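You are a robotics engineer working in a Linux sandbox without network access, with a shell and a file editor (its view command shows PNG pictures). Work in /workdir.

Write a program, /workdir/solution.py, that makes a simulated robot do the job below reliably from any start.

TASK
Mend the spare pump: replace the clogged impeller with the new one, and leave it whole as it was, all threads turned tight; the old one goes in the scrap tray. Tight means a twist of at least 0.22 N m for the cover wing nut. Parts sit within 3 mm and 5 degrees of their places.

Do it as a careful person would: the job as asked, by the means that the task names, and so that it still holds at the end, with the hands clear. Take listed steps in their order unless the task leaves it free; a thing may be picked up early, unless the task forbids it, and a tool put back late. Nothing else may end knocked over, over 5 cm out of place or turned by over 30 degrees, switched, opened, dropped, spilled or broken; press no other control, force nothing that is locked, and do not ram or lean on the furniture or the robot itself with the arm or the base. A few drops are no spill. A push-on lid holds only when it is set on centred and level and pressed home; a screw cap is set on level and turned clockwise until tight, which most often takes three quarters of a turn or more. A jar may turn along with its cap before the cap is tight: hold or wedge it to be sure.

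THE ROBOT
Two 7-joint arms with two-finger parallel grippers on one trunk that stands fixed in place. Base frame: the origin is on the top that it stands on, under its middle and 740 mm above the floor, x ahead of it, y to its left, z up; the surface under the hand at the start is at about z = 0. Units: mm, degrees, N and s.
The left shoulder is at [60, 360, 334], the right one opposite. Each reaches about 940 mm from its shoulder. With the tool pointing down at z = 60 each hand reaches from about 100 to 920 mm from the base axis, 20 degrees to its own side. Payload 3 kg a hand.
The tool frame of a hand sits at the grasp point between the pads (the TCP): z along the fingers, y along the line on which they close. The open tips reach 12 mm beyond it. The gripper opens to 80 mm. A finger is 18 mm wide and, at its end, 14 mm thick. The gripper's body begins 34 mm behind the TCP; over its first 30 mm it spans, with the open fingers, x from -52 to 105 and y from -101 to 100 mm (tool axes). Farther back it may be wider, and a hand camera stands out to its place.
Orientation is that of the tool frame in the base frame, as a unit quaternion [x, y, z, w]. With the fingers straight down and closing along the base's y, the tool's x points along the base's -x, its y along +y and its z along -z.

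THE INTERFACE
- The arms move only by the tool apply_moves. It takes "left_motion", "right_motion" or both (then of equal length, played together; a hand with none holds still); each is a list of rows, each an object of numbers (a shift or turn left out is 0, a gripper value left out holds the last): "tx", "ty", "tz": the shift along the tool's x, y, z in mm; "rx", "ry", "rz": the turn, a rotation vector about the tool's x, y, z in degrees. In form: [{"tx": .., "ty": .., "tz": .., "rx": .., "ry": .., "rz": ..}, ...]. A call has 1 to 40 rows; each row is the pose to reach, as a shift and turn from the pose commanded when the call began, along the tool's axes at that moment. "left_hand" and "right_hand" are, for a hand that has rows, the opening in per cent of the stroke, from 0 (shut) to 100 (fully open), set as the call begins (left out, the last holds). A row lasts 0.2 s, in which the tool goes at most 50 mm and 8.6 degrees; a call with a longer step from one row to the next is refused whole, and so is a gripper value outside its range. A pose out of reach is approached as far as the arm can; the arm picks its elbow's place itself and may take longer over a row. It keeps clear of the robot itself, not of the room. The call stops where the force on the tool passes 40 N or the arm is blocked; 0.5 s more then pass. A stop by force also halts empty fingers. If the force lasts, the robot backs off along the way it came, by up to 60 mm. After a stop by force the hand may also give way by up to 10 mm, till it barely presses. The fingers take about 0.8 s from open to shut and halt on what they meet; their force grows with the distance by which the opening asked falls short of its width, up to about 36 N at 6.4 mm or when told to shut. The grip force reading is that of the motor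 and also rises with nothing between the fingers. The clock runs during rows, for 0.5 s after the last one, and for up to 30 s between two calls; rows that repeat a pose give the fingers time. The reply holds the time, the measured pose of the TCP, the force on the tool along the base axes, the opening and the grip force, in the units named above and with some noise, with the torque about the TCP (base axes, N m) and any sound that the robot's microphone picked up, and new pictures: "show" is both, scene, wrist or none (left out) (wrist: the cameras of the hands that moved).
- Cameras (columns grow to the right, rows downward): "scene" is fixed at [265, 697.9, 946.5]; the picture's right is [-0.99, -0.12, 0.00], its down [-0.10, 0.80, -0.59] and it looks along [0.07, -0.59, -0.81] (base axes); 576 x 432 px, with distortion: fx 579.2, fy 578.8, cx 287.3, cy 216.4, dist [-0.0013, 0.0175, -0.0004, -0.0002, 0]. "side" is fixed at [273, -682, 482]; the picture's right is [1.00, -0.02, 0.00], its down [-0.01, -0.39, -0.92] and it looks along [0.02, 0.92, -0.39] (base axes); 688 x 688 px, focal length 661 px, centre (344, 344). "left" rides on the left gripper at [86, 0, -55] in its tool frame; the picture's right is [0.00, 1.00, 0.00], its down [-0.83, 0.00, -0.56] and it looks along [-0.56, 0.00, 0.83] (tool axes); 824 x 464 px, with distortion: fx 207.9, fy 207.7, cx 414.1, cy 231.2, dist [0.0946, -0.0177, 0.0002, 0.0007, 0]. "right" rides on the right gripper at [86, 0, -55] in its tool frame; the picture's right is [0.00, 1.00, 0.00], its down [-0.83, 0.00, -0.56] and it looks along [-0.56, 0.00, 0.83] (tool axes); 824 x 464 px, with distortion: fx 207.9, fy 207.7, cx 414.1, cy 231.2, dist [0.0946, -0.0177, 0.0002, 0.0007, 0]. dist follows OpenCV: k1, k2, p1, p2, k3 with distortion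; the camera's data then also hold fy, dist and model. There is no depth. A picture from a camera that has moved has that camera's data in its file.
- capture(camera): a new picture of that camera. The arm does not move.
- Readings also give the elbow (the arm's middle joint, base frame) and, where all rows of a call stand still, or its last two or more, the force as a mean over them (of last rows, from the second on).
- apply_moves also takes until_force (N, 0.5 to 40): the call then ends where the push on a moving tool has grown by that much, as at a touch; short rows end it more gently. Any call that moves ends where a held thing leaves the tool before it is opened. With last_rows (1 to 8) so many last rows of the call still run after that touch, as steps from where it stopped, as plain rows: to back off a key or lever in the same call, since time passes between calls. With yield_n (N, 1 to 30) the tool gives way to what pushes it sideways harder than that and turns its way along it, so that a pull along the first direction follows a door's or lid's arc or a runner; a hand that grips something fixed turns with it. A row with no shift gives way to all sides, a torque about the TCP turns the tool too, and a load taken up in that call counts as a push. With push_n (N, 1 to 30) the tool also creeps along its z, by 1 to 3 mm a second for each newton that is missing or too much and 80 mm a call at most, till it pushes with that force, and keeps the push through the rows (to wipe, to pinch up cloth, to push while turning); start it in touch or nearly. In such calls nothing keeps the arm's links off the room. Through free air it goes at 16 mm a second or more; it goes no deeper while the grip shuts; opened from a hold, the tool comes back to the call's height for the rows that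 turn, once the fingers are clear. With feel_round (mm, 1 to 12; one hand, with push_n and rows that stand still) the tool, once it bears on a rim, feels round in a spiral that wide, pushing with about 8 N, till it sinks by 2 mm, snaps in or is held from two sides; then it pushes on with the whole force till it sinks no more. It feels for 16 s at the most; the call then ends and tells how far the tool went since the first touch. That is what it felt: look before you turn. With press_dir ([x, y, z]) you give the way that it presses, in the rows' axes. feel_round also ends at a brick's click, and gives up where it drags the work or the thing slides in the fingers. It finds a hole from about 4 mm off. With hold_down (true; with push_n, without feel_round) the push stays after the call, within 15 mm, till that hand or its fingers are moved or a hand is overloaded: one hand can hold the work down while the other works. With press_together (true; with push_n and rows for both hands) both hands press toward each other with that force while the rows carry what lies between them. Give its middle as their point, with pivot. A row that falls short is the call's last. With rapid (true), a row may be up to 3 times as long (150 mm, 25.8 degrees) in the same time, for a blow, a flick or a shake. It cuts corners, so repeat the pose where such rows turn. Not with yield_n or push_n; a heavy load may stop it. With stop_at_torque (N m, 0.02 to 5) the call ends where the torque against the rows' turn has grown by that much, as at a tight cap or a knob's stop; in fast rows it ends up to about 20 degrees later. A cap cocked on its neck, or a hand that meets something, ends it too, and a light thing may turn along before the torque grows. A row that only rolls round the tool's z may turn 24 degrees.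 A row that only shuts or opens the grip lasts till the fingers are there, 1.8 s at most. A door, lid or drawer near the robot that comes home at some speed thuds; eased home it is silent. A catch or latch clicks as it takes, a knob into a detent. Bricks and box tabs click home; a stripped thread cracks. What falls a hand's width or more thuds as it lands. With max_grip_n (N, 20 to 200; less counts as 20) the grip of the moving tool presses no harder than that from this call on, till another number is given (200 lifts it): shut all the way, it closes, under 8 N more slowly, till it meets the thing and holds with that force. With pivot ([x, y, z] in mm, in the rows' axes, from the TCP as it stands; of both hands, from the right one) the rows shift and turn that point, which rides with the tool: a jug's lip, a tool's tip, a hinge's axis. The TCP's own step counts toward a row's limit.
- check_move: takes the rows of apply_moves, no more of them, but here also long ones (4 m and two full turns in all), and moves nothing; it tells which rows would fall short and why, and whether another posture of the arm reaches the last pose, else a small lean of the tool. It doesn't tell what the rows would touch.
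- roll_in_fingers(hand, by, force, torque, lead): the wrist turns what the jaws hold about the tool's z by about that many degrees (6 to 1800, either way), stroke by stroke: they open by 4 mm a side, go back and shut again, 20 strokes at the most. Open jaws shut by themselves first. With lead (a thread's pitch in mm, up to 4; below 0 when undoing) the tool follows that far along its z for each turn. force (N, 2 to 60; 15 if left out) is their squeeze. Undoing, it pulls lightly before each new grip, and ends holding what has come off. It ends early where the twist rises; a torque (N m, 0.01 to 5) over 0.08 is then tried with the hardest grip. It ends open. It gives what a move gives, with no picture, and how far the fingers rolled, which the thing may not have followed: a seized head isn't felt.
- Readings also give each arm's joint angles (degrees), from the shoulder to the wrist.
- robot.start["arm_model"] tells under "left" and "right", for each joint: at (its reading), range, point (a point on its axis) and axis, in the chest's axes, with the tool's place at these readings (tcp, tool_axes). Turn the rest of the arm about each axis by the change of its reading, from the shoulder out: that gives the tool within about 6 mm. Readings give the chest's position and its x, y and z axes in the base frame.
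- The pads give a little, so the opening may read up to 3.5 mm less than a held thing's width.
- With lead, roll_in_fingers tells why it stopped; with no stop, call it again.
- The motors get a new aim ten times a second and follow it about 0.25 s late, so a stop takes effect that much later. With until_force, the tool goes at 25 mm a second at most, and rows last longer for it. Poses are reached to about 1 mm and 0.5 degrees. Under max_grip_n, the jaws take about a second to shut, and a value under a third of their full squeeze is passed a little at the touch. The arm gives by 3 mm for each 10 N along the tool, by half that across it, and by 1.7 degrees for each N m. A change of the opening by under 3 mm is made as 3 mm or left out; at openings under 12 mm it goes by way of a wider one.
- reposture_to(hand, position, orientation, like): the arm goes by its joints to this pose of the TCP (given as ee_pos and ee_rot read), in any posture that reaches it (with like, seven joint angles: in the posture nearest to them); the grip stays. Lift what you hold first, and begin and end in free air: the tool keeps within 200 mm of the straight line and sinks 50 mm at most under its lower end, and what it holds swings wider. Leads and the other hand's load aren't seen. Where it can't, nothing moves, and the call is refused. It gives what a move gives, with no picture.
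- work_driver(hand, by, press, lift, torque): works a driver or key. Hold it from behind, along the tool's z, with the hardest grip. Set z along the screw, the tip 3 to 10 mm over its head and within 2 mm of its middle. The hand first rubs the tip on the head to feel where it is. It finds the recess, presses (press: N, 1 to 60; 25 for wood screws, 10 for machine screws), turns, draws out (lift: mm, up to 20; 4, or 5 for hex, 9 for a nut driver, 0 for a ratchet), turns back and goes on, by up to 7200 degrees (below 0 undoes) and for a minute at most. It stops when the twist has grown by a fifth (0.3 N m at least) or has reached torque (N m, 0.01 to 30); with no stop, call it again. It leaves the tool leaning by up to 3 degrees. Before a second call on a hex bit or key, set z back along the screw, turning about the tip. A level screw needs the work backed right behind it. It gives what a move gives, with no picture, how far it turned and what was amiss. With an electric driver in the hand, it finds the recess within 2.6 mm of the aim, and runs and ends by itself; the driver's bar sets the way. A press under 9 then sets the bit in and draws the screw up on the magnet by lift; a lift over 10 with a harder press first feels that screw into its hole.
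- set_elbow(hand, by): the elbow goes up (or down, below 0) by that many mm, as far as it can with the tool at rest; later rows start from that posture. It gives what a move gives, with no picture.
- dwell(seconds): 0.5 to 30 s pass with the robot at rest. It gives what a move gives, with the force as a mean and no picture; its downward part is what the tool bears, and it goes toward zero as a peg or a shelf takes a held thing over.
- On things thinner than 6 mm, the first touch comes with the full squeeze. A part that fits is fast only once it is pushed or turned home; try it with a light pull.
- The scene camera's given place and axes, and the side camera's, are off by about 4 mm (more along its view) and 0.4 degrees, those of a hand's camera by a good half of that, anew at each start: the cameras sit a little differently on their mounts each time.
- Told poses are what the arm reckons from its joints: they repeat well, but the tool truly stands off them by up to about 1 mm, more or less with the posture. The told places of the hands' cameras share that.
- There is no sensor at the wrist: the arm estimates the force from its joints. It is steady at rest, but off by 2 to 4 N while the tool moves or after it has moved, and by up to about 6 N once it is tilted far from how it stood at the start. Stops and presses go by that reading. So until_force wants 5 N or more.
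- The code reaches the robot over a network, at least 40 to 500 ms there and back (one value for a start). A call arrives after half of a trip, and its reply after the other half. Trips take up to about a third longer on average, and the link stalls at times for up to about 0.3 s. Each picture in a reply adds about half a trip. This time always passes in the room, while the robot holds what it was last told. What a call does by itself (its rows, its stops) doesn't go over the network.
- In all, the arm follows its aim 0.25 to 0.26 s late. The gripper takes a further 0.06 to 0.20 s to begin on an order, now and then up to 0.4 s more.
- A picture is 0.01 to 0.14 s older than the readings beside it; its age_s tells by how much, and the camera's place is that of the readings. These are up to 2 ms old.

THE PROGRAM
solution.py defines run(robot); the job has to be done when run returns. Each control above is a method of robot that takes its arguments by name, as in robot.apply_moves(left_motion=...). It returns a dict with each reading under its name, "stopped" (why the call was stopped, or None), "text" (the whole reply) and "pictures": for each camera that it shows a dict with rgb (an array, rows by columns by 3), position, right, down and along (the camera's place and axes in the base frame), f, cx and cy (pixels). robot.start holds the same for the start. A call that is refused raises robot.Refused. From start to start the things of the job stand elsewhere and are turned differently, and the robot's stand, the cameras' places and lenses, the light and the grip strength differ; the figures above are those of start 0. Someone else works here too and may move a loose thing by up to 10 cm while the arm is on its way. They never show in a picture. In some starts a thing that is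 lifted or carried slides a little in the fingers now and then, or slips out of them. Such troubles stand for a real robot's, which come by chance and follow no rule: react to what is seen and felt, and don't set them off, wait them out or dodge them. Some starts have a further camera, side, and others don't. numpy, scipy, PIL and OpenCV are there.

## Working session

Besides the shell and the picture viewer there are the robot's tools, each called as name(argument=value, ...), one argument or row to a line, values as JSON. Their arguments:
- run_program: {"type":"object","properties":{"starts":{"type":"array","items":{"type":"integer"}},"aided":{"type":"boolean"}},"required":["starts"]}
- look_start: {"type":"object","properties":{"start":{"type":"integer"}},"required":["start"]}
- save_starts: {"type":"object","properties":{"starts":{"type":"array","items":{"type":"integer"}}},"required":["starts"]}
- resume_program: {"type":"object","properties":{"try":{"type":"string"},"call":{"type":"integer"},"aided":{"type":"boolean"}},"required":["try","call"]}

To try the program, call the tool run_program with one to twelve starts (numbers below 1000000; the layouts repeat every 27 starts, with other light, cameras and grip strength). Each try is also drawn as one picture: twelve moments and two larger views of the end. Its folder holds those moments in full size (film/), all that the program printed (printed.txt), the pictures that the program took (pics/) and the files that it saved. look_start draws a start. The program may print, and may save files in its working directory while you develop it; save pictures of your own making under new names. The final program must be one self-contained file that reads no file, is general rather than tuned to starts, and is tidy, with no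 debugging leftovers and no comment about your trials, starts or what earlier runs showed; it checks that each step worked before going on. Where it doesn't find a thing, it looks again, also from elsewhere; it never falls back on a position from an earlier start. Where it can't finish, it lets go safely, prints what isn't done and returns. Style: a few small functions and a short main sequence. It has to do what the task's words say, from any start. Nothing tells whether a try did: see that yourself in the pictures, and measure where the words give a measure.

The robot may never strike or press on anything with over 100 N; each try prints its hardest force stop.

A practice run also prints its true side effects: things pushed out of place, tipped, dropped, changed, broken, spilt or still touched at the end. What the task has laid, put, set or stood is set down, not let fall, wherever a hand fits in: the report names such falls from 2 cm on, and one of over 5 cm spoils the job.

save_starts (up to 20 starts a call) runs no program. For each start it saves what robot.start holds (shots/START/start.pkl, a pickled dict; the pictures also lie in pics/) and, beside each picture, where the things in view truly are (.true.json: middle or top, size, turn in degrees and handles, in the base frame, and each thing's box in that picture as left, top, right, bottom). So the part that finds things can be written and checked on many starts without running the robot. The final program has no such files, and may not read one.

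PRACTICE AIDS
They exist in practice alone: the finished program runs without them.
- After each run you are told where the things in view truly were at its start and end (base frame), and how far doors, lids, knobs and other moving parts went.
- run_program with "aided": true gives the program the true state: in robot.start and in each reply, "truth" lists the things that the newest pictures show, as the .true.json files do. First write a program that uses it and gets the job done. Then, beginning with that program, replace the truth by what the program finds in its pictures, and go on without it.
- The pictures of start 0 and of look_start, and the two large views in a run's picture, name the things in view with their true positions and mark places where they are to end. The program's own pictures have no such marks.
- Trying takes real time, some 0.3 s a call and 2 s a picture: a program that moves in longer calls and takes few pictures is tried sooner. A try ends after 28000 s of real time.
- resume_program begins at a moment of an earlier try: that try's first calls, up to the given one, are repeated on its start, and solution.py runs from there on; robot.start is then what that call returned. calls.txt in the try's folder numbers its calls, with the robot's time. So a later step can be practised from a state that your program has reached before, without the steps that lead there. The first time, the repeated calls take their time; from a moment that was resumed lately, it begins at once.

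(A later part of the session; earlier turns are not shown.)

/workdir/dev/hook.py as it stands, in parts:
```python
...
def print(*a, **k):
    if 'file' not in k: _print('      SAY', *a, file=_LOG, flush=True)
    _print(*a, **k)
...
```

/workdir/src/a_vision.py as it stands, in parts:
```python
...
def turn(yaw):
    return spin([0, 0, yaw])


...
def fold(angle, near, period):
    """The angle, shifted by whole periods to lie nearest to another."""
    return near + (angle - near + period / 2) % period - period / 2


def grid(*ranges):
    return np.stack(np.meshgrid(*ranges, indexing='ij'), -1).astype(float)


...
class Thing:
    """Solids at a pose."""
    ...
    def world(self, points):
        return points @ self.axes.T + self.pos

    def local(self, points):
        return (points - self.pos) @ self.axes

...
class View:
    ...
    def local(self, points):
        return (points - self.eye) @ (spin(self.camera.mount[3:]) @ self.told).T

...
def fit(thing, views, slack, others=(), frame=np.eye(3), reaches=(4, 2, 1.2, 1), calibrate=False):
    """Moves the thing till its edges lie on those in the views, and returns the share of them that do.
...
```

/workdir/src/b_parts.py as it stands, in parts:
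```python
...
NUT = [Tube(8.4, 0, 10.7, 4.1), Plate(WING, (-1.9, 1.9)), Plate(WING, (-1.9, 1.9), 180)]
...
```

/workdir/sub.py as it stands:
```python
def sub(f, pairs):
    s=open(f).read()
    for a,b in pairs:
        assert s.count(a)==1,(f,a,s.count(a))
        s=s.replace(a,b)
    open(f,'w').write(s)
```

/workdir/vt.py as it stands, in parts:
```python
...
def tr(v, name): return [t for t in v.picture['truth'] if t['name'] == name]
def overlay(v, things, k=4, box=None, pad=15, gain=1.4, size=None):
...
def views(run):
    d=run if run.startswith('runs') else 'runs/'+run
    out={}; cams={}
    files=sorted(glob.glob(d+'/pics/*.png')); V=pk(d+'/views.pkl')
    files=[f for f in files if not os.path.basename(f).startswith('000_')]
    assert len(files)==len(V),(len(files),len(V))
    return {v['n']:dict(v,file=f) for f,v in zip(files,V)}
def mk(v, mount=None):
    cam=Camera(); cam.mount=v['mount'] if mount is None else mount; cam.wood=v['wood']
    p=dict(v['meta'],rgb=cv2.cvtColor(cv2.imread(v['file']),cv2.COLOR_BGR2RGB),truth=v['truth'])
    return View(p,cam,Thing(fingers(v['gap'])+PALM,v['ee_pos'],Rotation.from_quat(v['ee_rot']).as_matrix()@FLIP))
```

```bash
cd /workdir && cat src/d_job.py
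```

```text
# ---------------------------------------------------------------- finding parts

GOOD = 0.6
ON_A_TOP, ON_A_PIN = (20, 20, 0.1, 0, 0, 20), (0.3, 0.3, 3, 0, 0, 20)
IN_FINGERS, SLID = (5, 0.3, 0.1, 0, 0, 10), (5, 0.3, 5, 0.3, 10, 10)
LOOKOUTS = [(300, -150, 1), (420, 0, 0), (300, 200, 1), (350, 300, 0), (350, -250, 0), (300, 100, 2)]


class Bench:
    """The working arm, and what it knows of the things before it."""

    def __init__(self, robot):
        self.arms = [Arm(robot, side) for side in ('left', 'right')]
        self.arm, self.room, self.overviews = self.arms[1], Room(), []
        self.pump = Part('pump', CLOSED_PUMP, 'teal', 56, 90, 180)
        self.tray = Part('scrap tray', TRAY, 'red', 70, 12, 180)
        self.cover = Part('cover', cover_shape(0), 'teal', 56, 14, 180, 42.5, 38, 64, (0, 0, 80))
        self.cap = Part('shaft cap', [Tube(10.4, 0, 15.6)], 'red', 11, 10, 0, 13.2, 20.5, 40, (0, 0, 96.5))
        self.old, self.new = (Part(name, IMPELLER, colour, 36, 6, 60, 29.5, 21, 38, (0, 0, 66))
                              for name, colour in (('clogged impeller', 'mud'), ('new impeller', 'brass')))
        self.nuts = [Part('wing nut', NUT, 'black', 12, 10, 180, 13.5, 16, 28, (0, y, 94)) for y in (68, -68)]
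        self.parts = [self.pump, self.tray, self.cover, self.cap, self.old, self.new, *self.nuts]
        self.held, self.grasp, self.phase, self.snags = None, None, 0, []

    def others(self, part):
        """The things that may hide a part or stand in its way."""
        twins = {self.pump, self.cover} if self.cover.host is self.pump else set()
        return [p for p in self.parts if p.host and p is not part and {p, part} != twins]

    def room_for(self, part):
        return self.room.distances(self.others(part), part)

    def settle(self, part, host):
        part.host = host
        self.pump.shape = CLOSED_PUMP if self.cover.host is self.pump else OPEN_PUMP

    def shift(self, host, pos, axes):
        """Notes a new pose of a part, and of all that rides on it."""
        for part in self.parts:
            if part.host is host:
                part.pos, part.axes = pos + axes @ host.local(part.pos), axes @ host.axes.T @ part.axes
        host.pos, host.axes = pos, axes

    def snagged(self, pos, axes):
        """Whether the hand has run into trouble at much the same pose before."""
        return any(np.linalg.norm((hand.pos - pos)[:2]) < 20 and np.trace(hand.axes.T @ axes) > 2.6
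                   for hand in self.snags)

    def safe_height(self, start, end):
        return LOW if self.room.is_low(start, end) else HIGH

    def travel(self, pos, axes, gap=None):
        """Takes the hand to a pose by way of a height that clears all between."""
        arm, here = self.arm, self.arm.hand
        if np.linalg.norm((pos - here.pos)[:2]) > 25 or np.linalg.norm(arm.angles(axes) - arm.angles(here.axes)) > 20:
            height = self.safe_height(here.pos, pos)
            if here.pos[2] < height - 10:
                arm.go(arm.over(here.pos, height))
            if pos[2] < height - 10:
                arm.go(arm.over(pos, height), axes, gap=gap)
        arm.go(pos, axes, gap=gap)

    def look(self):
        view = self.arm.look()
        if self.held:
            self.shift(self.held, view.hand.world(self.grasp.pos), view.hand.axes @ self.grasp.axes)
        elif view.hand.pos[2] > LOW - 10:
            self.room.carve(view)
        return view

    def refit(self, part, view, slack=ON_A_TOP, trials=(), least=GOOD):
        """Fits a part where it is thought to be, or from the best of some trial poses; the score, or 0 if poor."""
        slack = (*slack[:5], slack[5] if part.period else 0)
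        setting = [view], slack, self.others(part), view.hand.axes if part is self.held else np.eye(3)
        best = max(trials, key=lambda trial: fit(trial, *setting, (4, 2, 1.2)), default=part)
        best = Thing(part.shape, best.pos, best.axes)
        score = fit(best, *setting)
        if score < least:
            return 0
        turned = best.yaw - part.yaw
        self.shift(part, best.pos, best.axes @ turn(fold(turned, 0, part.period or 360) - turned))
        return score

    def turned(self, part, places):
        """Trial poses of an upright part at these places."""
        yaws = np.arange(0, part.period or 1, 9)
        return [Thing(part.shape, place, turn(part.yaw + yaw)) for place in places for yaw in yaws]

    def guesses(self, part, views):
        """Places where the views suggest the part, leaving out those of its like and those behind the pump."""
        like = [p for p in self.others(part) if p.colour == part.colour and p.host is not part]
        places = [place for place in blobs(views, part)
                  if all(np.linalg.norm((place - p.pos)[:2]) > p.radius for p in like)]
        return [place for place in places if self.pump not in self.others(part) or not all(
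            self.pump.holds(np.linspace(place + up(15), view.eye, 100)).any() for view in views)]

    def in_tray(self, place):
        return bool(self.tray.host) & (np.abs(self.tray.local(place)[..., :2]) < [70, 55]).all(-1)

    def recognise(self, part, view, places):
        """Tells whether the view shows the part standing at one of these places, and notes its pose."""
        if part is self.tray:
            for pos, yaw, sides in (footprint(view, 'red', place, 26) for place in places):
                if np.abs(sides - [150, 120]).max() < 14:
                    part.pos, part.axes = pos, turn(yaw)
                    return True
            return False
        if part.host and self.refit(part, view, least=0.75):
            return True
        trials = self.turned(part, [place + up(4 * self.in_tray(place)) for place in places])
        for trial in trials:
            slide(trial, view, self.others(part), 6 + part.radius / 4)
        trials += [Thing(part.shape, part.pos, part.axes)] * bool(part.host)
        return bool(trials) and self.refit(part, view, ON_A_TOP, trials) > 0

    def inspect(self, part, place):
        """Looks for the part from above a place; tells whether it is found."""
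        place = np.r_[place[:2], 0]
        spots = place - np.outer((0, 80, -80, 160, -160), self.arm.outward(place))
        spots[:, 0] = np.clip(spots[:, 0], 200, 590)
        poses = [(spot + up(z), turn(self.arm.inward)) for spot in spots for z in (LOW + part.level, HIGH)
                 if z == HIGH or not self.held and self.room.is_low(spot, spot)]
        pose = next(filter(self.arm.reaches, poses), None)
        if pose:
            self.travel(*pose)
            view = self.look()
            if self.recognise(part, view, [p for p in self.guesses(part, [view]) if np.linalg.norm(p - place) < 170]):
                part.host = 'bench'
                return True
        return False

    def locate(self, part, views=()):
        """Finds a part that stands on the bench: where it was last seen, or else by looking round."""
        found, views, tried = part.host and self.inspect(part, part.pos), list(views), []
        lookouts = [(np.array([x, y * self.arm.inward / 90, 400]), turn(k * self.arm.inward)) for x, y, k in LOOKOUTS]
        while not found:
            fresh = [p for p in (self.guesses(part, views) if views else [])
                     if all(np.linalg.norm(p - t) > 60 for t in tried)][:1]
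            if fresh and len(tried) < len(views):
                tried += fresh
                found = self.inspect(part, fresh[0])
            elif not lookouts:
                part.host = None
                raise Trouble(f'the {part.name} is nowhere to be seen')
            elif self.arm.reaches(lookout := lookouts.pop(0)):
                self.travel(*lookout)
                views.append(self.look())

    def watch_pump(self, place, axes, gap=None):
        """Brings the hand to a place in the pump's frame, and makes sure of the pump from there."""
        self.travel(self.pump.world(place), axes, gap)
        view = self.look()
        before = self.pump.pos
        if not self.recognise(self.pump, view, [before]):
            self.locate(self.pump)
            raise Trouble("the pump can't be made out from here")
        if np.linalg.norm(self.pump.pos - before) > 10:
            raise Trouble('the pump is not where it was')
        return view

    def on_pin(self, part, view):
        """Tells whether the view shows the part on its pin, and notes its pose."""
        trials = self.turned(part, [self.pump.world(part.seat + up(z)) for z in (1, 6)])
        self.settle(part, self.pump if self.refit(part, view, ON_A_PIN, trials) else None)
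        return part.host is self.pump

    def height_on_pump(self, part, axes=None):
        """Looks at a part on its pin, and tells how high it sits over its seat."""
        axes = turn(self.arm.inward) if axes is None else axes
        if not self.on_pin(part, self.watch_pump(part.seat + up(part.grip + 42), axes, part.snug)):
            raise Trouble(f'the {part.name} is not to be seen on the pump')
        return part.pos[2] - part.seat[2]

    def seek(self, part):
        """Finds a part that has got lost: near where it was last, back on its pin, or else by looking round."""
        if not self.inspect(part, part.pos):
            self.travel(self.pump.world(part.seat + up(part.grip + 50)), turn(self.arm.inward), part.snug)
            if not self.on_pin(part, self.look()):
                self.locate(part)


def choose_arm(bench):
    """Looks over the bench with both hands, keeps the arm that faces the pump and swings the other away."""
    for arm in bench.arms:
        arm.go(np.r_[arm.hand.pos[:2], 400])
    for arm in sorted(bench.arms, key=lambda a: a.hand.pos[1] * a.inward, reverse=True):
        arm.go(np.array([300, -230 * np.sign(arm.inward), 400]), turn(arm.inward))
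    bench.overviews = [arm.look() for arm in bench.arms]
    for view in bench.overviews:
        bench.room.carve(view)
    places = bench.guesses(bench.pump, bench.overviews)
    bench.arm, idle = bench.arms if places and places[0][1] < 0 else bench.arms[::-1]
    idle.stow()


def measure_pump(bench):
    """Finds the pump, and learns from views of it from several sides how the camera sits on the hand."""
    arm, pump, views = bench.arm, bench.pump, []
    arm.camera.mount = np.zeros(6)
    bench.locate(pump, bench.overviews)
    for part in (bench.cover, bench.cap, bench.old, *bench.nuts):
        part.host, part.pos, part.axes = pump, pump.world(part.seat), pump.axes @ turn(90 * (part in bench.nuts))
    for height, yaw in ((HIGH, 0), (LOW, -80), (LOW, 0), (LOW, 80)):
        if arm.reaches(pose := (pump.pos + up(height), turn(arm.inward + yaw))):
            arm.go(*pose)
            views.append(bench.look())
    seen = Thing(pump.shape, pump.pos, pump.axes)
    if len(views) < 3 or fit(seen, views, ON_A_TOP, bench.nuts, reaches=(5, 3, 2, 1.2, 1), calibrate=True) < 0.75:
        raise Trouble("the pump can't be measured")
    bench.shift(pump, seen.pos, seen.axes)
    bench.room.survey(pump)


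def find(bench, part):
    bench.locate(part, bench.overviews)


# ---------------------------------------------------------------- handling parts

ATTITUDES = grid(range(0, 360, 15), (0, 12, -12, 22, -22, 32, 42)).reshape(-1, 2)


def first_reached(bench, poses, sweeps=()):
    """The first of these poses of the hand that the arm can go down to, and turn at by the sweeps."""
    arm = bench.arm
    for pos, axes in poses:
        above = arm.over(pos, bench.safe_height(arm.hand.pos, pos))
        if arm.reaches((above, axes), (pos, axes), *[(pos, turn(sweep) @ axes) for sweep in sweeps]):
            return pos, axes
    raise Trouble(f"the {arm.side} arm can't get at the place")


def clearances(bench, part, poses):
    """How far the hand, open round the part, keeps from other things and from the bench at each pose."""
    room = bench.room_for(part)
    points = grid(range(-108, 55, 8), range(-102, 103, 8), (-12, 0, 12, 24, 34, 40, 56, 80, 110)).reshape(-1, 3)
    points = points[Thing(fingers(part.opening) + PALM + BRACKETS).holds(points, 2)]
    if part is bench.held:
        points = np.vstack([points, Thing(part.shape, bench.grasp.pos, bench.grasp.axes).outline()[::3]])
    hands = (points @ axes.T + pos for pos, axes in poses)
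    return np.array([min(room(hand).min(), hand[points[:, 2] > 30, 2].min()) for hand in hands])


def best_pose(bench, part, choices, sweeps=()):
    """Of choices (place, axes, cost) for the hand round a part, the one in reach with most room for least cost."""
    arm, poses = bench.arm, [choice[:2] for choice in choices]
    clear = clearances(bench, part, poses)
    costs = [cost + 0.03 * abs(arm.angles(axes)[2] - arm.inward) + 30 * bench.snagged(pos, axes)
             for pos, axes, cost in choices]
    order = np.argsort(costs - np.interp(clear, (-100, 0, 8, 22), (-400, 0, 12, 20)))
    return first_reached(bench, [poses[k] for k in order[:200]], sweeps)


def close_on(bench, part, axes, slack=ON_A_TOP):
    """Lowers the open hand round the part, looking as it goes, and shuts it."""
    arm = bench.arm
    bench.travel(part.hold(axes) + up(28), axes, part.opening)
    if not bench.refit(part, bench.look(), slack):
        bench.settle(part, None)
        raise Trouble(f'the {part.name} is not where it was')
    arm.go(part.hold(axes) + up(25), axes, 0.9)
    arm.push(arm.hand.pos[2] - part.hold(axes)[2], 8, 5)
    if arm.hand.pos[2] > part.hold(axes)[2] + 2 or not bench.refit(part, bench.look(), slack):
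        raise Trouble(f"the fingers don't get round the {part.name}")
    arm.go(part.hold(axes), axes, 0.6)
    arm.grip(0)
    bench.held, bench.grasp = part, Thing([], arm.hand.local(part.pos), arm.hand.axes.T @ part.axes)
    if arm.read('finger_gap') < part.width - 2.5 or part.host is bench.pump and not held_straight(bench):
        raise Trouble(f"the {part.name} isn't gripped well")


def held_straight(bench):
    """Whether the fingers hold the part by its hub, and in line with them."""
    return bench.grasp.tilt < 4 and abs(bench.arm.read('finger_gap') - bench.held.width) < 2.5


def check_grasp(bench, view):
    """Measures how the held part sits in the fingers, where it may have slid; tells whether it could."""
    part, hand, grasp = bench.held, view.hand, bench.grasp
    if bench.arm.read('finger_gap') < 2:
        raise Trouble(f'the {part.name} is no longer in the fingers')
    score = bench.refit(part, view, IN_FINGERS)
    if score < 0.82:
        slips = [(hand.world(np.array([x, 0, z])), hand.axes @ attitude(yaw, lean))
                 for x, z, yaw, lean in grid((-5, 0, 5), (-7, 0), (-16, 0, 16), (-16, 0, 16)).reshape(-1, 4)]
        trials = [Thing(part.shape, pos + axes @ grasp.pos, axes @ grasp.axes) for pos, axes in slips]
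        score = bench.refit(part, view, SLID, trials, max(score + 0.08, GOOD)) or score
    bench.grasp = Thing([], hand.local(part.pos), hand.axes.T @ part.axes)
    return score > 0


def let_go(bench, host):
    part, hand = bench.held, bench.arm.hand
    part.pos, part.axes = hand.world(bench.grasp.pos), turn(Thing([], axes=hand.axes @ bench.grasp.axes).yaw)
    bench.settle(part, host)
    bench.held = None
    bench.arm.grip(part.opening)
    bench.arm.go(bench.arm.hand.pos + up(35))


def pick_up(bench, part):
    """Takes a part from the bench, with the hand turned as it will need to be on the pump."""
    bench.locate(part)
    nut, choices = part in bench.nuts, []
    for yaw, lean in ATTITUDES:
        axes = attitude(part.yaw + yaw + (0 if nut else bench.arm.inward - bench.pump.yaw), lean)
        skew = abs(fold(yaw, 0, part.period or 360))
        choices.append((part.hold(axes), axes, 0.2 * skew + abs(lean) + 25 * (nut and skew > 16)))
    close_on(bench, part, best_pose(bench, part, choices)[1])
    part.host = 'hand'


def set_down(bench, pos, axes):
    """Stands the held part on the top below a pose of the hand."""
    part, arm = bench.held, bench.arm
    bench.travel(pos + up(45), axes)
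    seen = check_grasp(bench, bench.look())
    floor = 4 * bench.in_tray(part.pos)
    touch = arm.hand.pos[2] - part.outline()[:, 2].min() + floor + 6 * (part is bench.cover)
    arm.go(np.r_[pos[:2], touch + (8 if seen else 25)], axes)
    for _ in range(4):
        height = arm.hand.pos[2]
        if arm.push(14) and (arm.hand.pos[2] < touch + 1.5 or arm.hand.pos[2] > height - 1):
            break
    if seen and arm.hand.pos[2] > touch + 6:
        raise Trouble(f'something lies where the {part.name} is to be set down')
    let_go(bench, 'bench')
    part.pos[2] = floor
    if not bench.refit(part, bench.look()):
        bench.locate(part)


def lay_aside(bench):
    """Sets the held part upright on a free spot near the pump, with elbow room round it."""
    part, arm, grasp, room = bench.held, bench.arm, bench.grasp, bench.room_for(bench.held)
    spots = grid(range(200, 600, 20), range(-500, 501, 20), [0]).reshape(-1, 3)
    reach = np.abs(np.linalg.norm(spots - arm.shoulder, axis=1) - 530)
    free = (room(spots) > part.radius + 25) & (reach < 190) & ~bench.in_tray(spots)
    free &= np.linalg.norm(spots - arm.shoulder * [1, -1, 1], axis=1) > 270
    cost = 0.03 * np.linalg.norm(spots - bench.pump.pos, axis=1) - 0.25 * np.minimum(room(spots + up(135)), 130)
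    cost += 0.2 * np.maximum(reach - 140, 0) + 8 * ~bench.room.is_low(bench.pump.pos + 0 * spots, spots)
    cost += 10 * (np.linalg.norm((spots - part.pos)[:, :2], axis=1) < 60)
    lean = np.clip(np.degrees(np.arcsin(-grasp.axes[0, 2])), -22, 42)
    turns = [attitude(arm.inward + yaw, lean) for yaw in (0, -30, 30, -60, 60)]
    choices = [(spot - axes @ grasp.pos, axes, price) for spot, price in zip(spots[free], cost[free]) for axes in turns]
    set_down(bench, *best_pose(bench, part, choices, (-20, 20)))


def take_off(bench, part):
    """Grips a part on the pump and draws it straight off its pin."""
    arm = bench.arm
    bench.height_on_pump(part)
    if part is bench.old:
        bench.phase = part.yaw - bench.pump.yaw
    close_on(bench, part, turn(arm.inward), ON_A_PIN)
    clear = arm.hand.pos[2] + 108 - part.pos[2]
    for _ in range(3):
        if not arm.push(arm.hand.pos[2] - clear, 40 if part is bench.cap else 20, 3):
            return bench.settle(part, 'hand')
    raise Trouble(f"the {part.name} doesn't come off")


def fetch(bench, part):
    """Gets a part into the hand from wherever it is."""
    if part.host is None:
        bench.seek(part)
    if part.host is bench.pump:
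        (unscrew if part in bench.nuts else take_off)(bench, part)
    elif part is not bench.held:
        pick_up(bench, part)


def put_on(bench, part, yaw, depth):
    """Lowers the part over its pin, turned by a yaw on the pump, till its foot is at the depth."""
    arm, pump = bench.arm, bench.pump
    place = np.r_[part.seat[:2], 101 if part is bench.cover else 105]
    view = bench.watch_pump(place + up(26 - bench.grasp.pos[2]), turn(pump.yaw + yaw - bench.grasp.yaw))
    if not (check_grasp(bench, view) and held_straight(bench)):
        lay_aside(bench)
        raise Trouble(f'the {part.name} has slid in the fingers')
    axes = turn(pump.yaw + yaw) @ bench.grasp.axes.T
    arm.go(pump.world(place + up(3)) - axes @ bench.grasp.pos, axes, 0.5)
    arm.push(place[2] - depth + 7)
    if arm.hand.world(bench.grasp.pos)[2] > depth + 1.6:
        arm.play([np.zeros(6)] * 3, push_n=10, feel_round=4)
    if arm.hand.world(bench.grasp.pos)[2] > depth + 2.6:
        raise Trouble(f"the {part.name} doesn't go on")


def fetch_straight(bench, part):
    """Gets a part into the hand in line with the fingers, setting it down between if need be."""
    for _ in range(3):
        fetch(bench, part)
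        if held_straight(bench):
            return
        lay_aside(bench)
    raise Trouble(f"the {part.name} can't be taken straight")


def regroup(bench):
    """Gets clear after a trouble, and takes note of a part that has left the fingers."""
    arm, part = bench.arm, bench.held
    arm.axes = arm.hand.axes
    bench.snags.append(arm.hand)
    if part:
        arm.grip(0)
    if part and part.host != 'hand':
        let_go(bench, part.host)
    elif part and arm.read('finger_gap') < 2:
        part.pos, bench.held = arm.hand.pos * [1, 1, 0], None
        bench.settle(part, None)
    elif part and arm.hand.pos[2] < LOW - 30 and arm.push(-25, 15, 3):
        let_go(bench, bench.pump)
    arm.go(np.r_[arm.hand.pos[:2], max(arm.hand.pos[2], LOW)])


# ---------------------------------------------------------------- wing nuts

PITCH, THREAD, TIGHT = 1.25, 7.0, 0.7


def view_nut(bench, nut):
    """Measures the height and the turn of a nut on its stud, with the hand turned so that it can circle it."""
    ring = [bench.pump.world(nut.seat + up(25)) + 30 * turn(a)[:, 0] for a in range(0, 360, 60)]
    turns = [turn(bench.arm.inward * k) for k in (1, 1.2, 1.35, 0.8, 0.65, 1.5)]
    return bench.height_on_pump(nut, next((a for a in turns if bench.arm.reaches(*[(p, a) for p in ring])), None))


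def crank(bench, nut, angle):
    """Spins the nut by stirring its wings round with the shut fingers; tells whether it met resistance."""
    arm, way = bench.arm, np.sign(angle)
    axes, centre = turn(arm.hand.yaw), bench.pump.world(nut.seat)

    def at(push):
        """The pose at which a corner of the fingers bears on the middle of a wing that is turned so far."""
        wing = nut.yaw + way * (push - 8)
        corner = np.sign(turn(wing - 50 * way)[:, 0] @ axes) * [9, 15, 0]
        rise = max(nut.pos[2] - centre[2] + way * push / 360 * PITCH, 0)
        return centre + 13.5 * turn(wing)[:, 0] + axes @ corner + up(rise + 24), axes

    arm.go(at(-28)[0] + up(28), axes, 0.9, gap=0)
    if arm.push(28, 8, 5) and arm.hand.pos[2] > at(-28)[0][2] + 3:
        raise Trouble("the fingers don't get in beside a wing nut")
    pushes = np.linspace(0, abs(angle), int(abs(angle) / 27) + 2)
    for lot in np.array_split(pushes, len(pushes) // 40 + 1):
        stopped = arm.play(arm.rows([at(push) for push in lot]), until_force=12)
        if stopped:
            break
    last = min(lot, key=lambda push: np.linalg.norm(at(push)[0] - arm.hand.pos))
    arm.go(np.r_[at(last - 28)[0][:2], arm.hand.pos[2]])
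    arm.go(arm.hand.pos + up(28))
    return bool(stopped)


def grip_nut(bench, nut, sweep):
    """Shuts the hand on the nut's hub, turned so that the wrist can go on by the sweep."""
    near = bench.arm.inward - sweep / 2
    yaws = [fold(nut.yaw, near, 180) + half + skew for skew in (0, 8, -8, 16, -16) for half in (0, 180, -180)]
    poses = [(nut.pos + up(nut.grip), turn(yaw)) for yaw in yaws if abs(yaw - near) < 130]
    close_on(bench, nut, first_reached(bench, poses, [sweep])[1], ON_A_PIN)


def unscrew(bench, nut):
    """Loosens a nut, spins it to the end of its thread and lifts it off."""
    arm, stuck = bench.arm, True
    for _ in range(8):
        height = view_nut(bench, nut)
        if stuck and height < 1.2:
            grip_nut(bench, nut, 75)
            stuck = arm.roll(75, 0.2)
            let_go(bench, bench.pump)
        elif stuck or height < THREAD - 0.6:
            angle = max((THREAD + 0.6 - height) / PITCH * 360, 180)
            stuck = crank(bench, nut, fold(arm.inward * 1.4 - nut.yaw, angle, 180))
        else:
            grip_nut(bench, nut, 0)
            stuck = arm.push(-8, 7)
            if not stuck:
                return bench.settle(nut, 'hand')
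            let_go(bench, bench.pump)
    raise Trouble("a wing nut doesn't come off")


def start_thread(bench, nut):
    """Sets a nut on its stud and turns it till a light pull shows that the thread has taken."""
    arm, place = bench.arm, bench.pump.world(nut.seat + up(20))
    fetch_straight(bench, nut)
    yaws = [arm.inward + 85 + k for k in (0, 15, -15, 30, -30, -45, -60, -90)]
    axes = first_reached(bench, [(place, turn(yaw)) for yaw in yaws], [-85])[1]
    put_on(bench, nut, Thing([], axes=axes @ bench.grasp.axes).yaw - bench.pump.yaw, nut.seat[2] + THREAD)
    arm.roll(0, -1)
    arm.roll(-85, -0.3, about=bench.grasp.pos)
    if not arm.push(-6, 6):
        raise Trouble("a wing nut doesn't take its thread")
    let_go(bench, bench.pump)


def screw_on(bench, nut):
    """Starts a nut on its stud and spins it down to the cover."""
    if nut.host is not bench.pump or view_nut(bench, nut) > THREAD + 2:
        start_thread(bench, nut)
    stopped = False
    for _ in range(5):
        height = view_nut(bench, nut)
        if stopped and height < 1.2:
            return
        stopped = crank(bench, nut, -(max(height, 0) / PITCH + 1.5) * 360)
    fetch(bench, nut)
    raise Trouble("a wing nut doesn't run down to the cover")


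def tighten(bench, nut):
    """Grips a nut and turns it in small steps till the twist has risen well past that of a tight one."""
    arm = bench.arm
    view_nut(bench, nut)
    grip_nut(bench, nut, -85)
    arm.roll(0, rest=3)
    aim, idle, twists = arm.hand.yaw, arm.read('moment')[2], [0.0]
    while len(twists) < 18 and np.mean(twists[-2:]) < TIGHT and not arm.roll(-5, rest=2):
        aim -= 5
        twists.append((fold(arm.hand.yaw - aim, 0, 360) / 1.7 + arm.read('moment')[2] - idle) / 2)
    arm.roll(4)
    let_go(bench, bench.pump)
    if np.mean(twists[-2:]) < TIGHT:
        screw_on(bench, nut)
        raise Trouble("a wing nut isn't tight yet")


# ---------------------------------------------------------------- the job

def remove(bench, part):
    if part.host != 'bench':
        fetch(bench, part)
        lay_aside(bench)


def scrap(bench, old):
    """Stands the clogged impeller in the tray, and makes sure that it is there."""
    tray = bench.tray
    bench.locate(tray)
    if old.host != 'bench' or not bench.in_tray(old.pos):
        fetch(bench, old)
        near_end = -np.sign(bench.arm.outward(tray.pos) @ tray.axes) * [22, 10, 0]
        choices = [(tray.world(k * near_end + up(4)) - axes @ bench.grasp.pos, axes, abs(lean) + k)
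                   for k in (0, 1) for yaw, lean in ATTITUDES for axes in [attitude(yaw, lean)]]
        set_down(bench, *best_pose(bench, old, choices))
        bench.locate(tray)
    if not bench.in_tray(old.pos):
        raise Trouble('the clogged impeller is not in the tray')


def mount(bench, part):
    """Sets the new impeller or the cover on the pump, turned as it was, and looks whether it sits."""
    fetch_straight(bench, part)
    straight = bench.arm.inward + bench.grasp.yaw - bench.pump.yaw
    put_on(bench, part, fold(bench.phase * (part is bench.new), straight, part.period), part.seat[2])
    let_go(bench, bench.pump)
    if bench.height_on_pump(part) > 2:
        raise Trouble(f"the {part.name} doesn't sit right")


def press_on(bench, cap):
    """Sets the cap on the shaft, and presses it with the shut fingers till it snaps in."""
    arm = bench.arm
    fetch_straight(bench, cap)
    straight, arm.heard = arm.inward + bench.grasp.yaw - bench.pump.yaw, ''
    put_on(bench, cap, straight - np.clip(fold(straight, 0, 360), -60, 60), cap.seat[2] + 1)
    let_go(bench, bench.pump)
    if bench.height_on_pump(cap) > 3.5:
        raise Trouble("the shaft cap doesn't sit right")
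    arm.go(bench.pump.world(cap.seat + up(34)), within=0.9, gap=0)
    for force, step in ((20, 1), (30, 1), (38, 1), (38, 3)):
        if not arm.snapped():
            arm.push(30, force, step)
    arm.go(arm.hand.pos + up(25))
    if bench.height_on_pump(cap) > 2 or not arm.snapped():
        raise Trouble("the shaft cap doesn't snap on")


def attempt(bench, step, *parts):
    """Tries a step till it works, each time from where things then stand; tells whether it did."""
    for count in range(8):
        try:
            if count:
                regroup(bench)
            step(bench, *parts)
            return True
        except (Trouble, bench.arm.robot.Refused) as trouble:
            print(f'Trouble: {trouble}')
    return False


def withdraw(bench):
    """Sets down what the hand still holds, and lifts it clear."""
    regroup(bench)
    if bench.held:
        lay_aside(bench)
    bench.arm.go(np.r_[bench.arm.hand.pos[:2], HIGH], within=100)


def run(robot):
    bench = Bench(robot)
    steps = [(choose_arm,), (measure_pump,), (find, bench.tray), (find, bench.new),
             *[(remove, part) for part in (*bench.nuts, bench.cover, bench.cap)],
             (scrap, bench.old), (mount, bench.new), (press_on, bench.cap), (mount, bench.cover),
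             *[(step, nut) for step in (screw_on, tighten) for nut in bench.nuts]]
    while steps and attempt(bench, *steps[0]):
        steps.pop(0)
    attempt(bench, withdraw)
    for step, *parts in steps:
        print('Not done:', step.__name__.replace('_', ' '), *[part.name for part in parts])
```

```bash
cd /workdir && cat dev/hook.py && cat build.sh && cat sub.py && ls runs | tail -20 && cat lg.sh mv.sh
```

```text
# ================= development hook (not part of the final program)
import pickle, json, time, traceback, sys, os
np.set_printoptions(suppress=True, precision=1, linewidth=250)
_LOG = open('log.txt', 'w'); _S = dict(n=0, truth=[], pic=0, views=[])
def log(*a): print(*a, file=_LOG, flush=True)
def _who():
    names = [f.name for f in traceback.extract_stack()[:-2] if f.name not in ('play', 'call', '<module>', 'run', '_run', '_run_code', '_run_module_as_main', '_brefit', 'attempt', '_dplay', 'wrapped', '<lambda>', '<listcomp>')]
    return '>'.join(names[-3:])
def _watch(truth, hand):
    now, count = {}, {}
    for t in truth:
        k = count[t['name']] = count.get(t['name'], 0) + 1
        c = np.array(t.get('centre', t.get('top')), float)
        now[t['name'], k] = (c, t.get('yaw', 0), t.get('tilt', 0), hand.local(c), t.get('yaw', 0) - hand.yaw, t.get('foot_top_z'))
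    for key, b in now.items():
        a = _S.setdefault('was', {}).setdefault(key, b)
        world = np.linalg.norm(a[0] - b[0]) > 2.5 or abs(fold(a[1] - b[1], 0, 360)) > 4 or abs(a[2] - b[2]) > 2
        inhand = np.linalg.norm(a[3] - b[3]) > 2.0 or abs(fold(a[4] - b[4], 0, 360)) > 3 or abs(a[2] - b[2]) > 2
        if world and inhand and not ('crank' in _who() and b[2] < 2 and np.linalg.norm((a[0] - b[0])[:2]) < 2 and 'nut' in key[0]):
            log(f"      MOVED {key[0]} {a[0]} y{a[1]:.0f} t{a[2]} -> {b[0]} y{b[1]:.0f} t{b[2]} z{b[5]} | hand {a[3]} y{fold(a[4],0,360):.0f} -> {b[3]} y{fold(b[4],0,360):.0f}")
        _S['was'][key] = b
class _Robot:
    def __init__(s, r): s.r, s.start, s.Refused = r, r.start, r.Refused
    def __getattr__(s, name):
        def call(**kw):
            res = getattr(s.r, name)(**kw); _S['n'] += 1
            if name == 'check_move':
                if 'every row' not in res['text']: log('   check', res['text'].split('(row')[1][:70])
                return res
            side = kw.get('hand') or ('left' if 'left_motion' in kw else 'right')
            if res.get('truth') is not None and res.get('pictures'): _S['truth'] = res['truth']
            if side + '_ee_pos' not in res: return res
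            g = lambda k: res[side + '_' + k]
            h = Thing([], axes=Rotation.from_quat(g('ee_rot')).as_matrix() @ FLIP)
            extra = [l[:160] for l in res['text'].split('\n') if l and not l.startswith(('left_', 'right_', 'chest', 'time_s', 'right joints allow', 'left joints allow', 'Picture', 'picture'))]
            extra = [l.replace('the force on the tool changed by as much as was asked', 'TOUCH').split('; the commanded')[0] for l in extra]
            log(f"#{_S['n']} {res['time_s']:.1f} {_who()} p={g('ee_pos')} y={h.yaw:.1f} t={h.tilt:.1f} F={g('force')} Mz={g('moment')[2]} gap={g('finger_gap')}", extra or '')
            if res.get('truth') is not None and _S.get('watch', True):
                _watch(s.r.check_move(**{side + '_motion': [{'tx': 0.0}]})['truth'], Thing([], g('ee_pos'), h.axes))
            for cam, p in (res.get('pictures') or {}).items():
                _S['pic'] += 1
                b = _S.get('bench')
                _S['views'].append(dict(n=_S['n'], cam=cam, ee_pos=g('ee_pos'), ee_rot=g('ee_rot'), gap=g('finger_gap'), truth=res.get('truth'), who=_who(),
                    meta={k: v for k, v in p.items() if k != 'rgb'}, mount=b.arm.camera.mount.copy() if b and b.arm else np.zeros(6), wood=b.arm.camera.wood if b and b.arm else None))
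            return res
        return call
_NAMES = {'pump': 'pump cover', 'scrap tray': 'scrap', 'cover': 'pump cover', 'wing nut': 'cover wing nut'}
def _truth(part):
    c = [t for t in _S['truth'] if t['name'] == _NAMES.get(part.name, part.name)]
    if not c or (part.name == 'pump' and part.shape is not CLOSED_PUMP): return ''
    t = min(c, key=lambda t: np.linalg.norm(np.array(t.get('centre', t.get('top'))[:2]) - part.pos[:2]))
    p = np.r_[t.get('centre', t.get('top'))[:2], t.get('foot_top_z', [0])[0] - 80 * (part.name == 'pump')]
    off = {'pump': 90, 'cover': 90}.get(part.name, 21.8 if 'imp' in part.name else 0)
    e = part.pos - p
    return f"err={e} eyaw={fold(part.yaw - t['yaw'] - off, 0, part.period or 1):.0f} tilt={t.get('tilt')}" + (' !!' if np.abs(e).max() > 2.5 or t.get('tilt', 0) > 2 else '')
_refit = Bench.refit
def _brefit(s, part, view, slack=ON_A_TOP, trials=(), least=GOOD):
    _S['q'] = None
    q = _refit(s, part, view, slack, trials, least)
    log(f"      FIT {part.name} q={_S['q']:.2f}{'' if q else ' POOR'} n={len(trials)} at {part.pos} yaw={part.yaw:.1f} tilt={part.tilt:.1f}", _truth(part))
    return q
Bench.refit = _brefit
_best = best_pose
def best_pose(bench, part, choices, sweeps=()):
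    r = _best(bench, part, choices, sweeps)
    t = Thing([], axes=r[1]); log(f"      POSE {part.name} clear={clearances(bench, part, [r])[0]:.0f} yaw={t.yaw:.0f} tilt={t.tilt:.0f} at {r[0]}")
    return r
_fit = fit
def fit(thing, views, *a, **k):
    q = _S['q'] = _fit(thing, views, *a, **k)
    if k.get('calibrate'): log(f'      CAL q={q:.2f}', np.round(views[0].camera.mount, 2).tolist())
    return q
_print = print
def print(*a, **k):
    if 'file' not in k: _print('      SAY', *a, file=_LOG, flush=True)
    _print(*a, **k)
_init = Bench.__init__
def _binit(s, robot): _init(s, robot); _S['bench'] = s
Bench.__init__ = _binit
_run = run
def run(robot):
    t0 = time.process_time()
    try: _run(_Robot(robot))
    except Exception:
        log(traceback.format_exc()); print('FAILED', traceback.format_exc()[-400:])
    pickle.dump(_S['views'], open('views.pkl', 'wb'))
    log('END cpu', round(time.process_time() - t0))
#!/bin/bash
cd /workdir; cat src/a_vision.py src/b_parts.py src/c_arm.py src/d_job.py > solution.py
[ "$1" = final ] || cat dev/hook.py "$@" >> solution.py
python3 -c "import ast;ast.parse(open('solution.py').read())" && wc -l solution.py
def sub(f, pairs):
    s=open(f).read()
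    for a,b in pairs:
        assert s.count(a)==1,(f,a,s.count(a))
        s=s.replace(a,b)
    open(f,'w').write(s)
028_start113
028_start114
028_start115
028_start116
028_start117
028_start118
028_start119
029_start120
029_start121
029_start122
029_start123
029_start124
029_start125
029_start126
029_start127
029_start128
029_start129
029_start130
029_start131
030_start122
#!/bin/bash
# lg.sh run from to : compact log
awk -v a=${2:-0} -v b=${3:-99999} '/^#/{n=substr($1,2)+0} n>=a&&n<=b' runs/$1/log.txt | sed -E "s/ t=0\.[0-9]//; s/ tilt=0(\.[0-9])?( |$)/ /g; s/\(right hand\)|\(left hand\)//; s/stopped in row/row/; s/, /,/g; s/ +/ /g" | cut -c1-${W:-170}
#!/bin/bash
# mv.sh run : unexpected movements with the call before
awk '/^#/{last=$1" "$2" "$3} /MOVED/{print last, $0}' runs/$1/log.txt | sed -E 's/ +/ /g; s/\. / /g; s/\.\]/]/g; s/\[ /[/g; s/MOVED //; s/cover wing //; s/pump cover/cover/; s/ impeller//; s/\.0//g' | grep -v "scrap \[" | cut -c1-${W:-210}
```

```bash
cd /workdir && cat vt.py && grep -n "POOR" runs/029_start12[29]/log.txt | cut -c1-200 | head -20
```

```text
from tools import *
import time
exec(open('/workdir/src/a_vision.py').read()); exec(open('/workdir/src/b_parts.py').read())
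np.set_printoptions(suppress=True, precision=2, linewidth=200)
FLIP = np.diag([-1., 1, -1])
def view(f, cam, gap=80):
    p = pk(f); return View(p, cam, Thing(fingers(p.get('gap', gap)) + PALM, p['ee_pos'], Rotation.from_quat(p['ee_rot']).as_matrix() @ FLIP))
def tr(v, name): return [t for t in v.picture['truth'] if t['name'] == name]
def overlay(v, things, k=4, box=None, pad=15, gain=1.4, size=None):
    pts = []
    for t in things:
        p, w = t.edges(v, [o for o in things if o is not t]); pts.append(v.project(t.world(p)))
    pts = np.vstack(pts)
    if box is None: box = np.r_[np.maximum(pts.min(0) - pad, 0), np.minimum(pts.max(0) + pad, [824, 464])].astype(int)
    if size: k = size / max(box[2] - box[0], box[3] - box[1])
    im = crop(v.picture, tuple(box), k, False, gain)
    for u in (pts - box[:2] + 0.5) * k - 0.5: cv2.circle(im, tuple(np.round(u * 16).astype(int)), 20, (255, 0, 255), -1, cv2.LINE_AA, 4)
    return im[::-1, ::-1].copy()
def views(run):
    d=run if run.startswith('runs') else 'runs/'+run
    out={}; cams={}
    files=sorted(glob.glob(d+'/pics/*.png')); V=pk(d+'/views.pkl')
    files=[f for f in files if not os.path.basename(f).startswith('000_')]
    assert len(files)==len(V),(len(files),len(V))
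    return {v['n']:dict(v,file=f) for f,v in zip(files,V)}
def mk(v, mount=None):
    cam=Camera(); cam.mount=v['mount'] if mount is None else mount; cam.wood=v['wood']
    p=dict(v['meta'],rgb=cv2.cvtColor(cv2.imread(v['file']),cv2.COLOR_BGR2RGB),truth=v['truth'])
    return View(p,cam,Thing(fingers(v['gap'])+PALM,v['ee_pos'],Rotation.from_quat(v['ee_rot']).as_matrix()@FLIP))
runs/029_start122/log.txt:240:      FIT clogged impeller q=0.84 POOR n=54 at [277.3 -70.4  48.9] yaw=-22.8 tilt=0.2 err=[-0.7  0.6  0.9] eyaw=0 tilt=0
runs/029_start122/log.txt:401:      FIT wing nut q=0.27 POOR n=0 at [193.4 218.4 131.7] yaw=174.9 tilt=0.4 err=[-0.6  0.4  0.7] eyaw=-9 tilt=0
runs/029_start122/log.txt:402:      FIT wing nut q=0.58 POOR n=54 at [193.4 218.4 131.7] yaw=174.9 tilt=0.4 err=[-0.6  0.4  0.7] eyaw=-9 tilt=0
runs/029_start122/log.txt:408:      FIT wing nut q=0.32 POOR n=0 at [ 420.3 -199.9   45. ] yaw=90.0 tilt=0.2 err=[-0.7  1.1 -0. ] eyaw=-9 tilt=0
runs/029_start122/log.txt:409:      FIT wing nut q=0.54 POOR n=54 at [ 420.3 -199.9   45. ] yaw=90.0 tilt=0.2 err=[-0.7  1.1 -0. ] eyaw=-9 tilt=0
runs/029_start129/log.txt:232:      FIT clogged impeller q=0.82 POOR n=54 at [320.8 -37.6  48.4] yaw=-38.2 tilt=0.4 err=[-0.2 -0.6 -0.6] eyaw=-0 tilt=0
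runs/029_start129/log.txt:368:      FIT wing nut q=0.48 POOR n=0 at [246.  268.6 131.6] yaw=174.6 tilt=0.5 err=[ 0.  -0.4 -0.4] eyaw=-10 tilt=1
runs/029_start129/log.txt:369:      FIT wing nut q=0.59 POOR n=54 at [246.  268.6 131.6] yaw=174.6 tilt=0.5 err=[ 0.  -0.4 -0.4] eyaw=-10 tilt=1
runs/029_start129/log.txt:375:      FIT wing nut q=0.52 POOR n=0 at [ 420.3 -179.8   45.2] yaw=89.6 tilt=0.1 err=[ 0.3 -0.8  0.2] eyaw=-13 tilt=0
runs/029_start129/log.txt:450:      FIT wing nut q=0.08 POOR n=0 at [200.2  21.3   0. ] yaw=60.2 tilt=0.0 err=[ 59.2 -72.7   0. ] eyaw=-10 tilt=0 !!
runs/029_start129/log.txt:479:      FIT wing nut q=0.30 POOR n=0 at [243.6 131.9 131.4] yaw=175.1 tilt=0.3 err=[-0.4 -0.1 -0.6] eyaw=-14 tilt=0
```

```bash
cd /workdir && W=170 ./lg.sh 029_start122 0 9999 | grep -n -B3 -A3 "q=0.27 POOR" | head -20; W=170 ./lg.sh 029_start129 0 9999 | grep -B2 -A3 -E "q=0.48 POOR|q=0.30 POOR" | head -30
```

```text
398-#342 611.9 watch_pump>travel>go p=[192.9,218.8,145.0] y=175.1 F=[-0.1,-0.2,-0.1] Mz=0.04 gap=15.9 
399-#343 612.8 watch_pump>look>look p=[193.7,218.7,145.2] y=175.1 F=[-0.4,-0.7,-1.8] Mz=0.02 gap=15.9 
400- FIT pump q=0.90 n=0 at [194.6 150.4 0. ] yaw=0.2 err=[-0.4 0.4 0. ] eyaw=0 
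401: FIT wing nut q=0.27 POOR n=0 at [193.4 218.4 131.7] yaw=174.9 err=[-0.6 0.4 0.7] eyaw=-9 
402- FIT wing nut q=0.58 POOR n=54 at [193.4 218.4 131.7] yaw=174.9 err=[-0.6 0.4 0.7] eyaw=-9 
403- POSE wing nut clear=23 yaw=90 at [ 420.4 -200.2 13.5]
404-#345 616.5 set_down>travel>go p=[194.2,218.8,300.1] y=175.1 F=[0.0,-1.6,-2.7] Mz=-0.14 gap=15.9 
#315 660.8 watch_pump>look>look p=[246.1,268.3,145.3] y=175.0 F=[0.2,-0.4,1.2] Mz=0.12 gap=15.8 
 FIT pump q=0.87 n=0 at [245.3 200.1 0. ] yaw=-0.5 err=[0.3 0.1 0. ] eyaw=-1 
 FIT wing nut q=0.48 POOR n=0 at [246. 268.6 131.6] yaw=174.6 err=[ 0. -0.4 -0.4] eyaw=-10 tilt=1
 FIT wing nut q=0.59 POOR n=54 at [246. 268.6 131.6] yaw=174.6 err=[ 0. -0.4 -0.4] eyaw=-10 tilt=1
 POSE wing nut clear=32 yaw=90 at [ 419.8 -180.2 13.7]
#317 665.0 set_down>travel>go p=[246.6,266.9,300.4] y=174.8 F=[-0.2,0.7,0.4] Mz=0.03 gap=15.8 
--
#409 864.9 watch_pump>look>look p=[243.7,131.7,145.2] y=175.1 F=[-1.2,1.4,0.8] Mz=0.17 gap=15.4 
 FIT pump q=0.89 n=0 at [246. 199.1 0. ] yaw=-0.4 err=[ 1. -0.9 0. ] eyaw=-0 
 FIT wing nut q=0.30 POOR n=0 at [243.6 131.9 131.4] yaw=175.1 err=[-0.4 -0.1 -0.6] eyaw=-14 
 FIT wing nut q=0.87 n=54 at [244.8 131.1 131.9] yaw=-171.5 err=[ 0.8 -0.9 -0.1] eyaw=-1 
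#410 867.9 start_thread>put_on>go p=[244.9,132.2,120.8] y=161.9 F=[-0.4,-0.1,0.9] Mz=0.16 gap=15.4 
#411 869.4 start_thread>put_on>go p=[245.1,132.3,121.9] y=161.9 F=[-0.7,0.2,0.4] Mz=0.17 gap=15.4 
```

```bash
cd /workdir && cat > t20.py <<'E'
from vt import *
ims=[]
for run,n in (('029_start122',343),('029_start129',315),('029_start129',409)):
    V=views(run); v=mk(V[n]); h=v.hand
    t=min(tr(v,'cover wing nut'),key=lambda t:np.linalg.norm(np.array(t['centre'])-h.pos))
    print(t, h.yaw, h.pos)
    pos=h.world(np.array([0,0,-13.5]))
    for yaw in range(-24,25,4):
        th=Thing(NUT,pos,h.axes@turn(yaw)); t0=time.time()
        q0=fit(th,[v],(5,0.3,5,0.3,10,10),(),h.axes,(4,2,1.2)); dt=time.time()-t0
        q=fit(th,[v],(5,0.3,5,0.3,10,10),(),h.axes)
        print(yaw, f'{q0:.2f} {q:.2f}', h.local(th.pos), round(fold(th.yaw-t['yaw'],0,180),1), round(th.tilt,1), round(dt,3))
    th=Thing(NUT,np.r_[t['centre'][:2],t['foot_top_z'][0]],turn(t['yaw']))
    ims.append(overlay(v,[th],size=400,pad=25))
H=max(i.shape[0] for i in ims)
cv2.imwrite('v/a.png',np.hstack([np.pad(i,((0,H-i.shape[0]),(0,5),(0,0))) for i in ims])[...,::-1])
E
python3 t20.py
```

```text
{'name': 'cover wing nut', 'centre': [194.0, 218.0, 142.0], 'size': [39.0, 17.0, 23.0], 'yaw': -176.0, 'tilt': 0, 'foot_top_z': [131.0, 154.0]} 175.07078746852093 [193.7 218.7 145.2]
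-24 0.44 0.53 [ -1.99   0.12 -12.29] -37.4 1.0 0.014
-20 0.52 0.51 [ -2.     0.01 -12.22] -26.5 1.8 0.012
-16 0.50 0.47 [ -1.75   0.03 -12.38] -25.2 2.1 0.012
-12 0.40 0.44 [ -3.77  -0.18 -11.27] -18.8 1.6 0.012
-8 0.42 0.44 [ -1.43   0.13 -12.81] -17.1 1.8 0.012
-4 0.49 0.50 [  0.69   0.13 -14.16] -16.1 6.2 0.012
0 0.59 0.82 [ -1.15   0.05 -13.13] -0.4 0.4 0.013
4 0.80 0.78 [ -1.04   0.04 -13.18] -0.4 0.4 0.012
8 0.79 0.78 [ -0.97   0.04 -13.22] -0.3 0.4 0.012
12 0.80 0.78 [ -0.96   0.03 -13.23] -0.4 0.4 0.014
16 0.56 0.52 [ -2.55  -0.47 -12.18] 3.6 0.3 0.012
20 0.54 0.56 [ -2.39  -0.42 -12.04] 6.2 1.3 0.012
24 0.50 0.56 [ -1.2   -0.38 -12.86] 9.3 1.9 0.012
{'name': 'cover wing nut', 'centre': [246.0, 269.0, 143.0], 'size': [39.0, 17.0, 23.0], 'yaw': 5.0, 'tilt': 1, 'foot_top_z': [132.0, 155.0]} 174.95597090744653 [246.1 268.3 145.3]
-24 0.46 0.44 [ -5.16   0.32 -10.11] -28.4 1.5 0.012
-20 0.44 0.48 [-5.69  0.18 -9.66] -27.3 1.1 0.012
-16 0.42 0.45 [ -3.53   0.02 -10.73] -28.1 5.5 0.012
-12 0.40 0.38 [ -4.34  -0.17 -11.02] -22.3 1.3 0.012
-8 0.54 0.52 [ -3.86   0.9  -11.48] -13.4 1.8 0.012
-4 0.51 0.51 [ -4.83   1.06 -10.85] -12.7 2.6 0.012
0 0.46 0.51 [ -3.71   0.93 -11.58] -12.6 1.8 0.013
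4 0.86 0.88 [ -1.15   0.22 -13.33] -0.4 0.4 0.013
8 0.85 0.89 [ -1.1    0.22 -13.36] -0.4 0.5 0.012
12 0.85 0.87 [ -1.27   0.22 -13.28] -0.4 0.5 0.012
16 0.52 0.53 [ -2.99  -0.25 -12.18] 3.0 1.7 0.012
20 0.57 0.60 [ -3.96  -0.26 -11.42] 9.0 2.1 0.012
24 0.59 0.59 [ -3.81  -0.2  -11.59] 9.3 2.2 0.012
{'name': 'cover wing nut', 'centre': [244.0, 132.0, 143.0], 'size': [39.0, 17.0, 23.0], 'yaw': 9.0, 'tilt': 0, 'foot_top_z': [132.0, 154.0]} 175.07091642468168 [243.7 131.7 145.2]
-24 0.38 0.41 [ -4.33   0.02 -11.16] -41.3 0.2 0.013
-20 0.31 0.38 [ -3.07   0.19 -12.05] -31.0 0.5 0.012
-16 0.44 0.48 [ -1.12   0.35 -13.08] -31.4 4.9 0.012
-12 0.36 0.46 [ -2.99   0.3  -12.18] -29.0 1.1 0.013
-8 0.40 0.40 [ -4.21   0.39 -10.93] -21.3 0.5 0.012
-4 0.41 0.38 [ -3.97   0.4  -11.13] -20.9 0.6 0.013
0 0.40 0.45 [ -1.1    0.04 -13.71] -15.0 0.8 0.013
4 0.39 0.45 [ -1.88  -1.04 -13.81] -12.3 2.0 0.012
8 0.84 0.87 [ -1.04   0.47 -13.42] -0.5 0.7 0.012
12 0.86 0.85 [ -1.05   0.45 -13.42] -0.4 0.8 0.012
16 0.79 0.85 [ -1.15   0.45 -13.32] -0.5 0.8 0.012
20 0.52 0.48 [ -1.8   -0.03 -12.7 ] 9.7 3.5 0.012
24 0.48 0.50 [ -3.02   0.02 -11.99] 10.4 1.7 0.012
```

View /workdir/v/a.png

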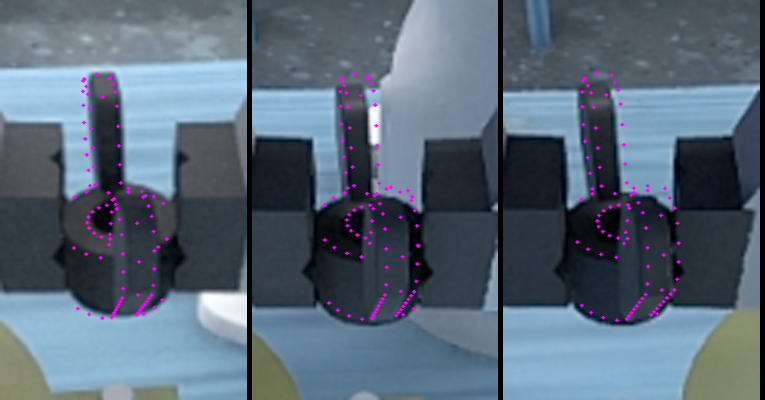

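```bash
cd /workdir && python3 - <<'E'
from sub import sub
sub('src/d_job.py',[("""                 for x, z, yaw, lean in grid((-5, 0, 5), (-7, 0), (-16, 0, 16), (-16, 0, 16)).reshape(-1, 4)]""",
"""                 for x, z, yaw, lean in grid((-5, 0, 5), (-7, 0), range(-24, 25, 8), (-16, 0, 16)).reshape(-1, 4)]""")])
E
./build.sh
```

```text
1236 solution.py
```

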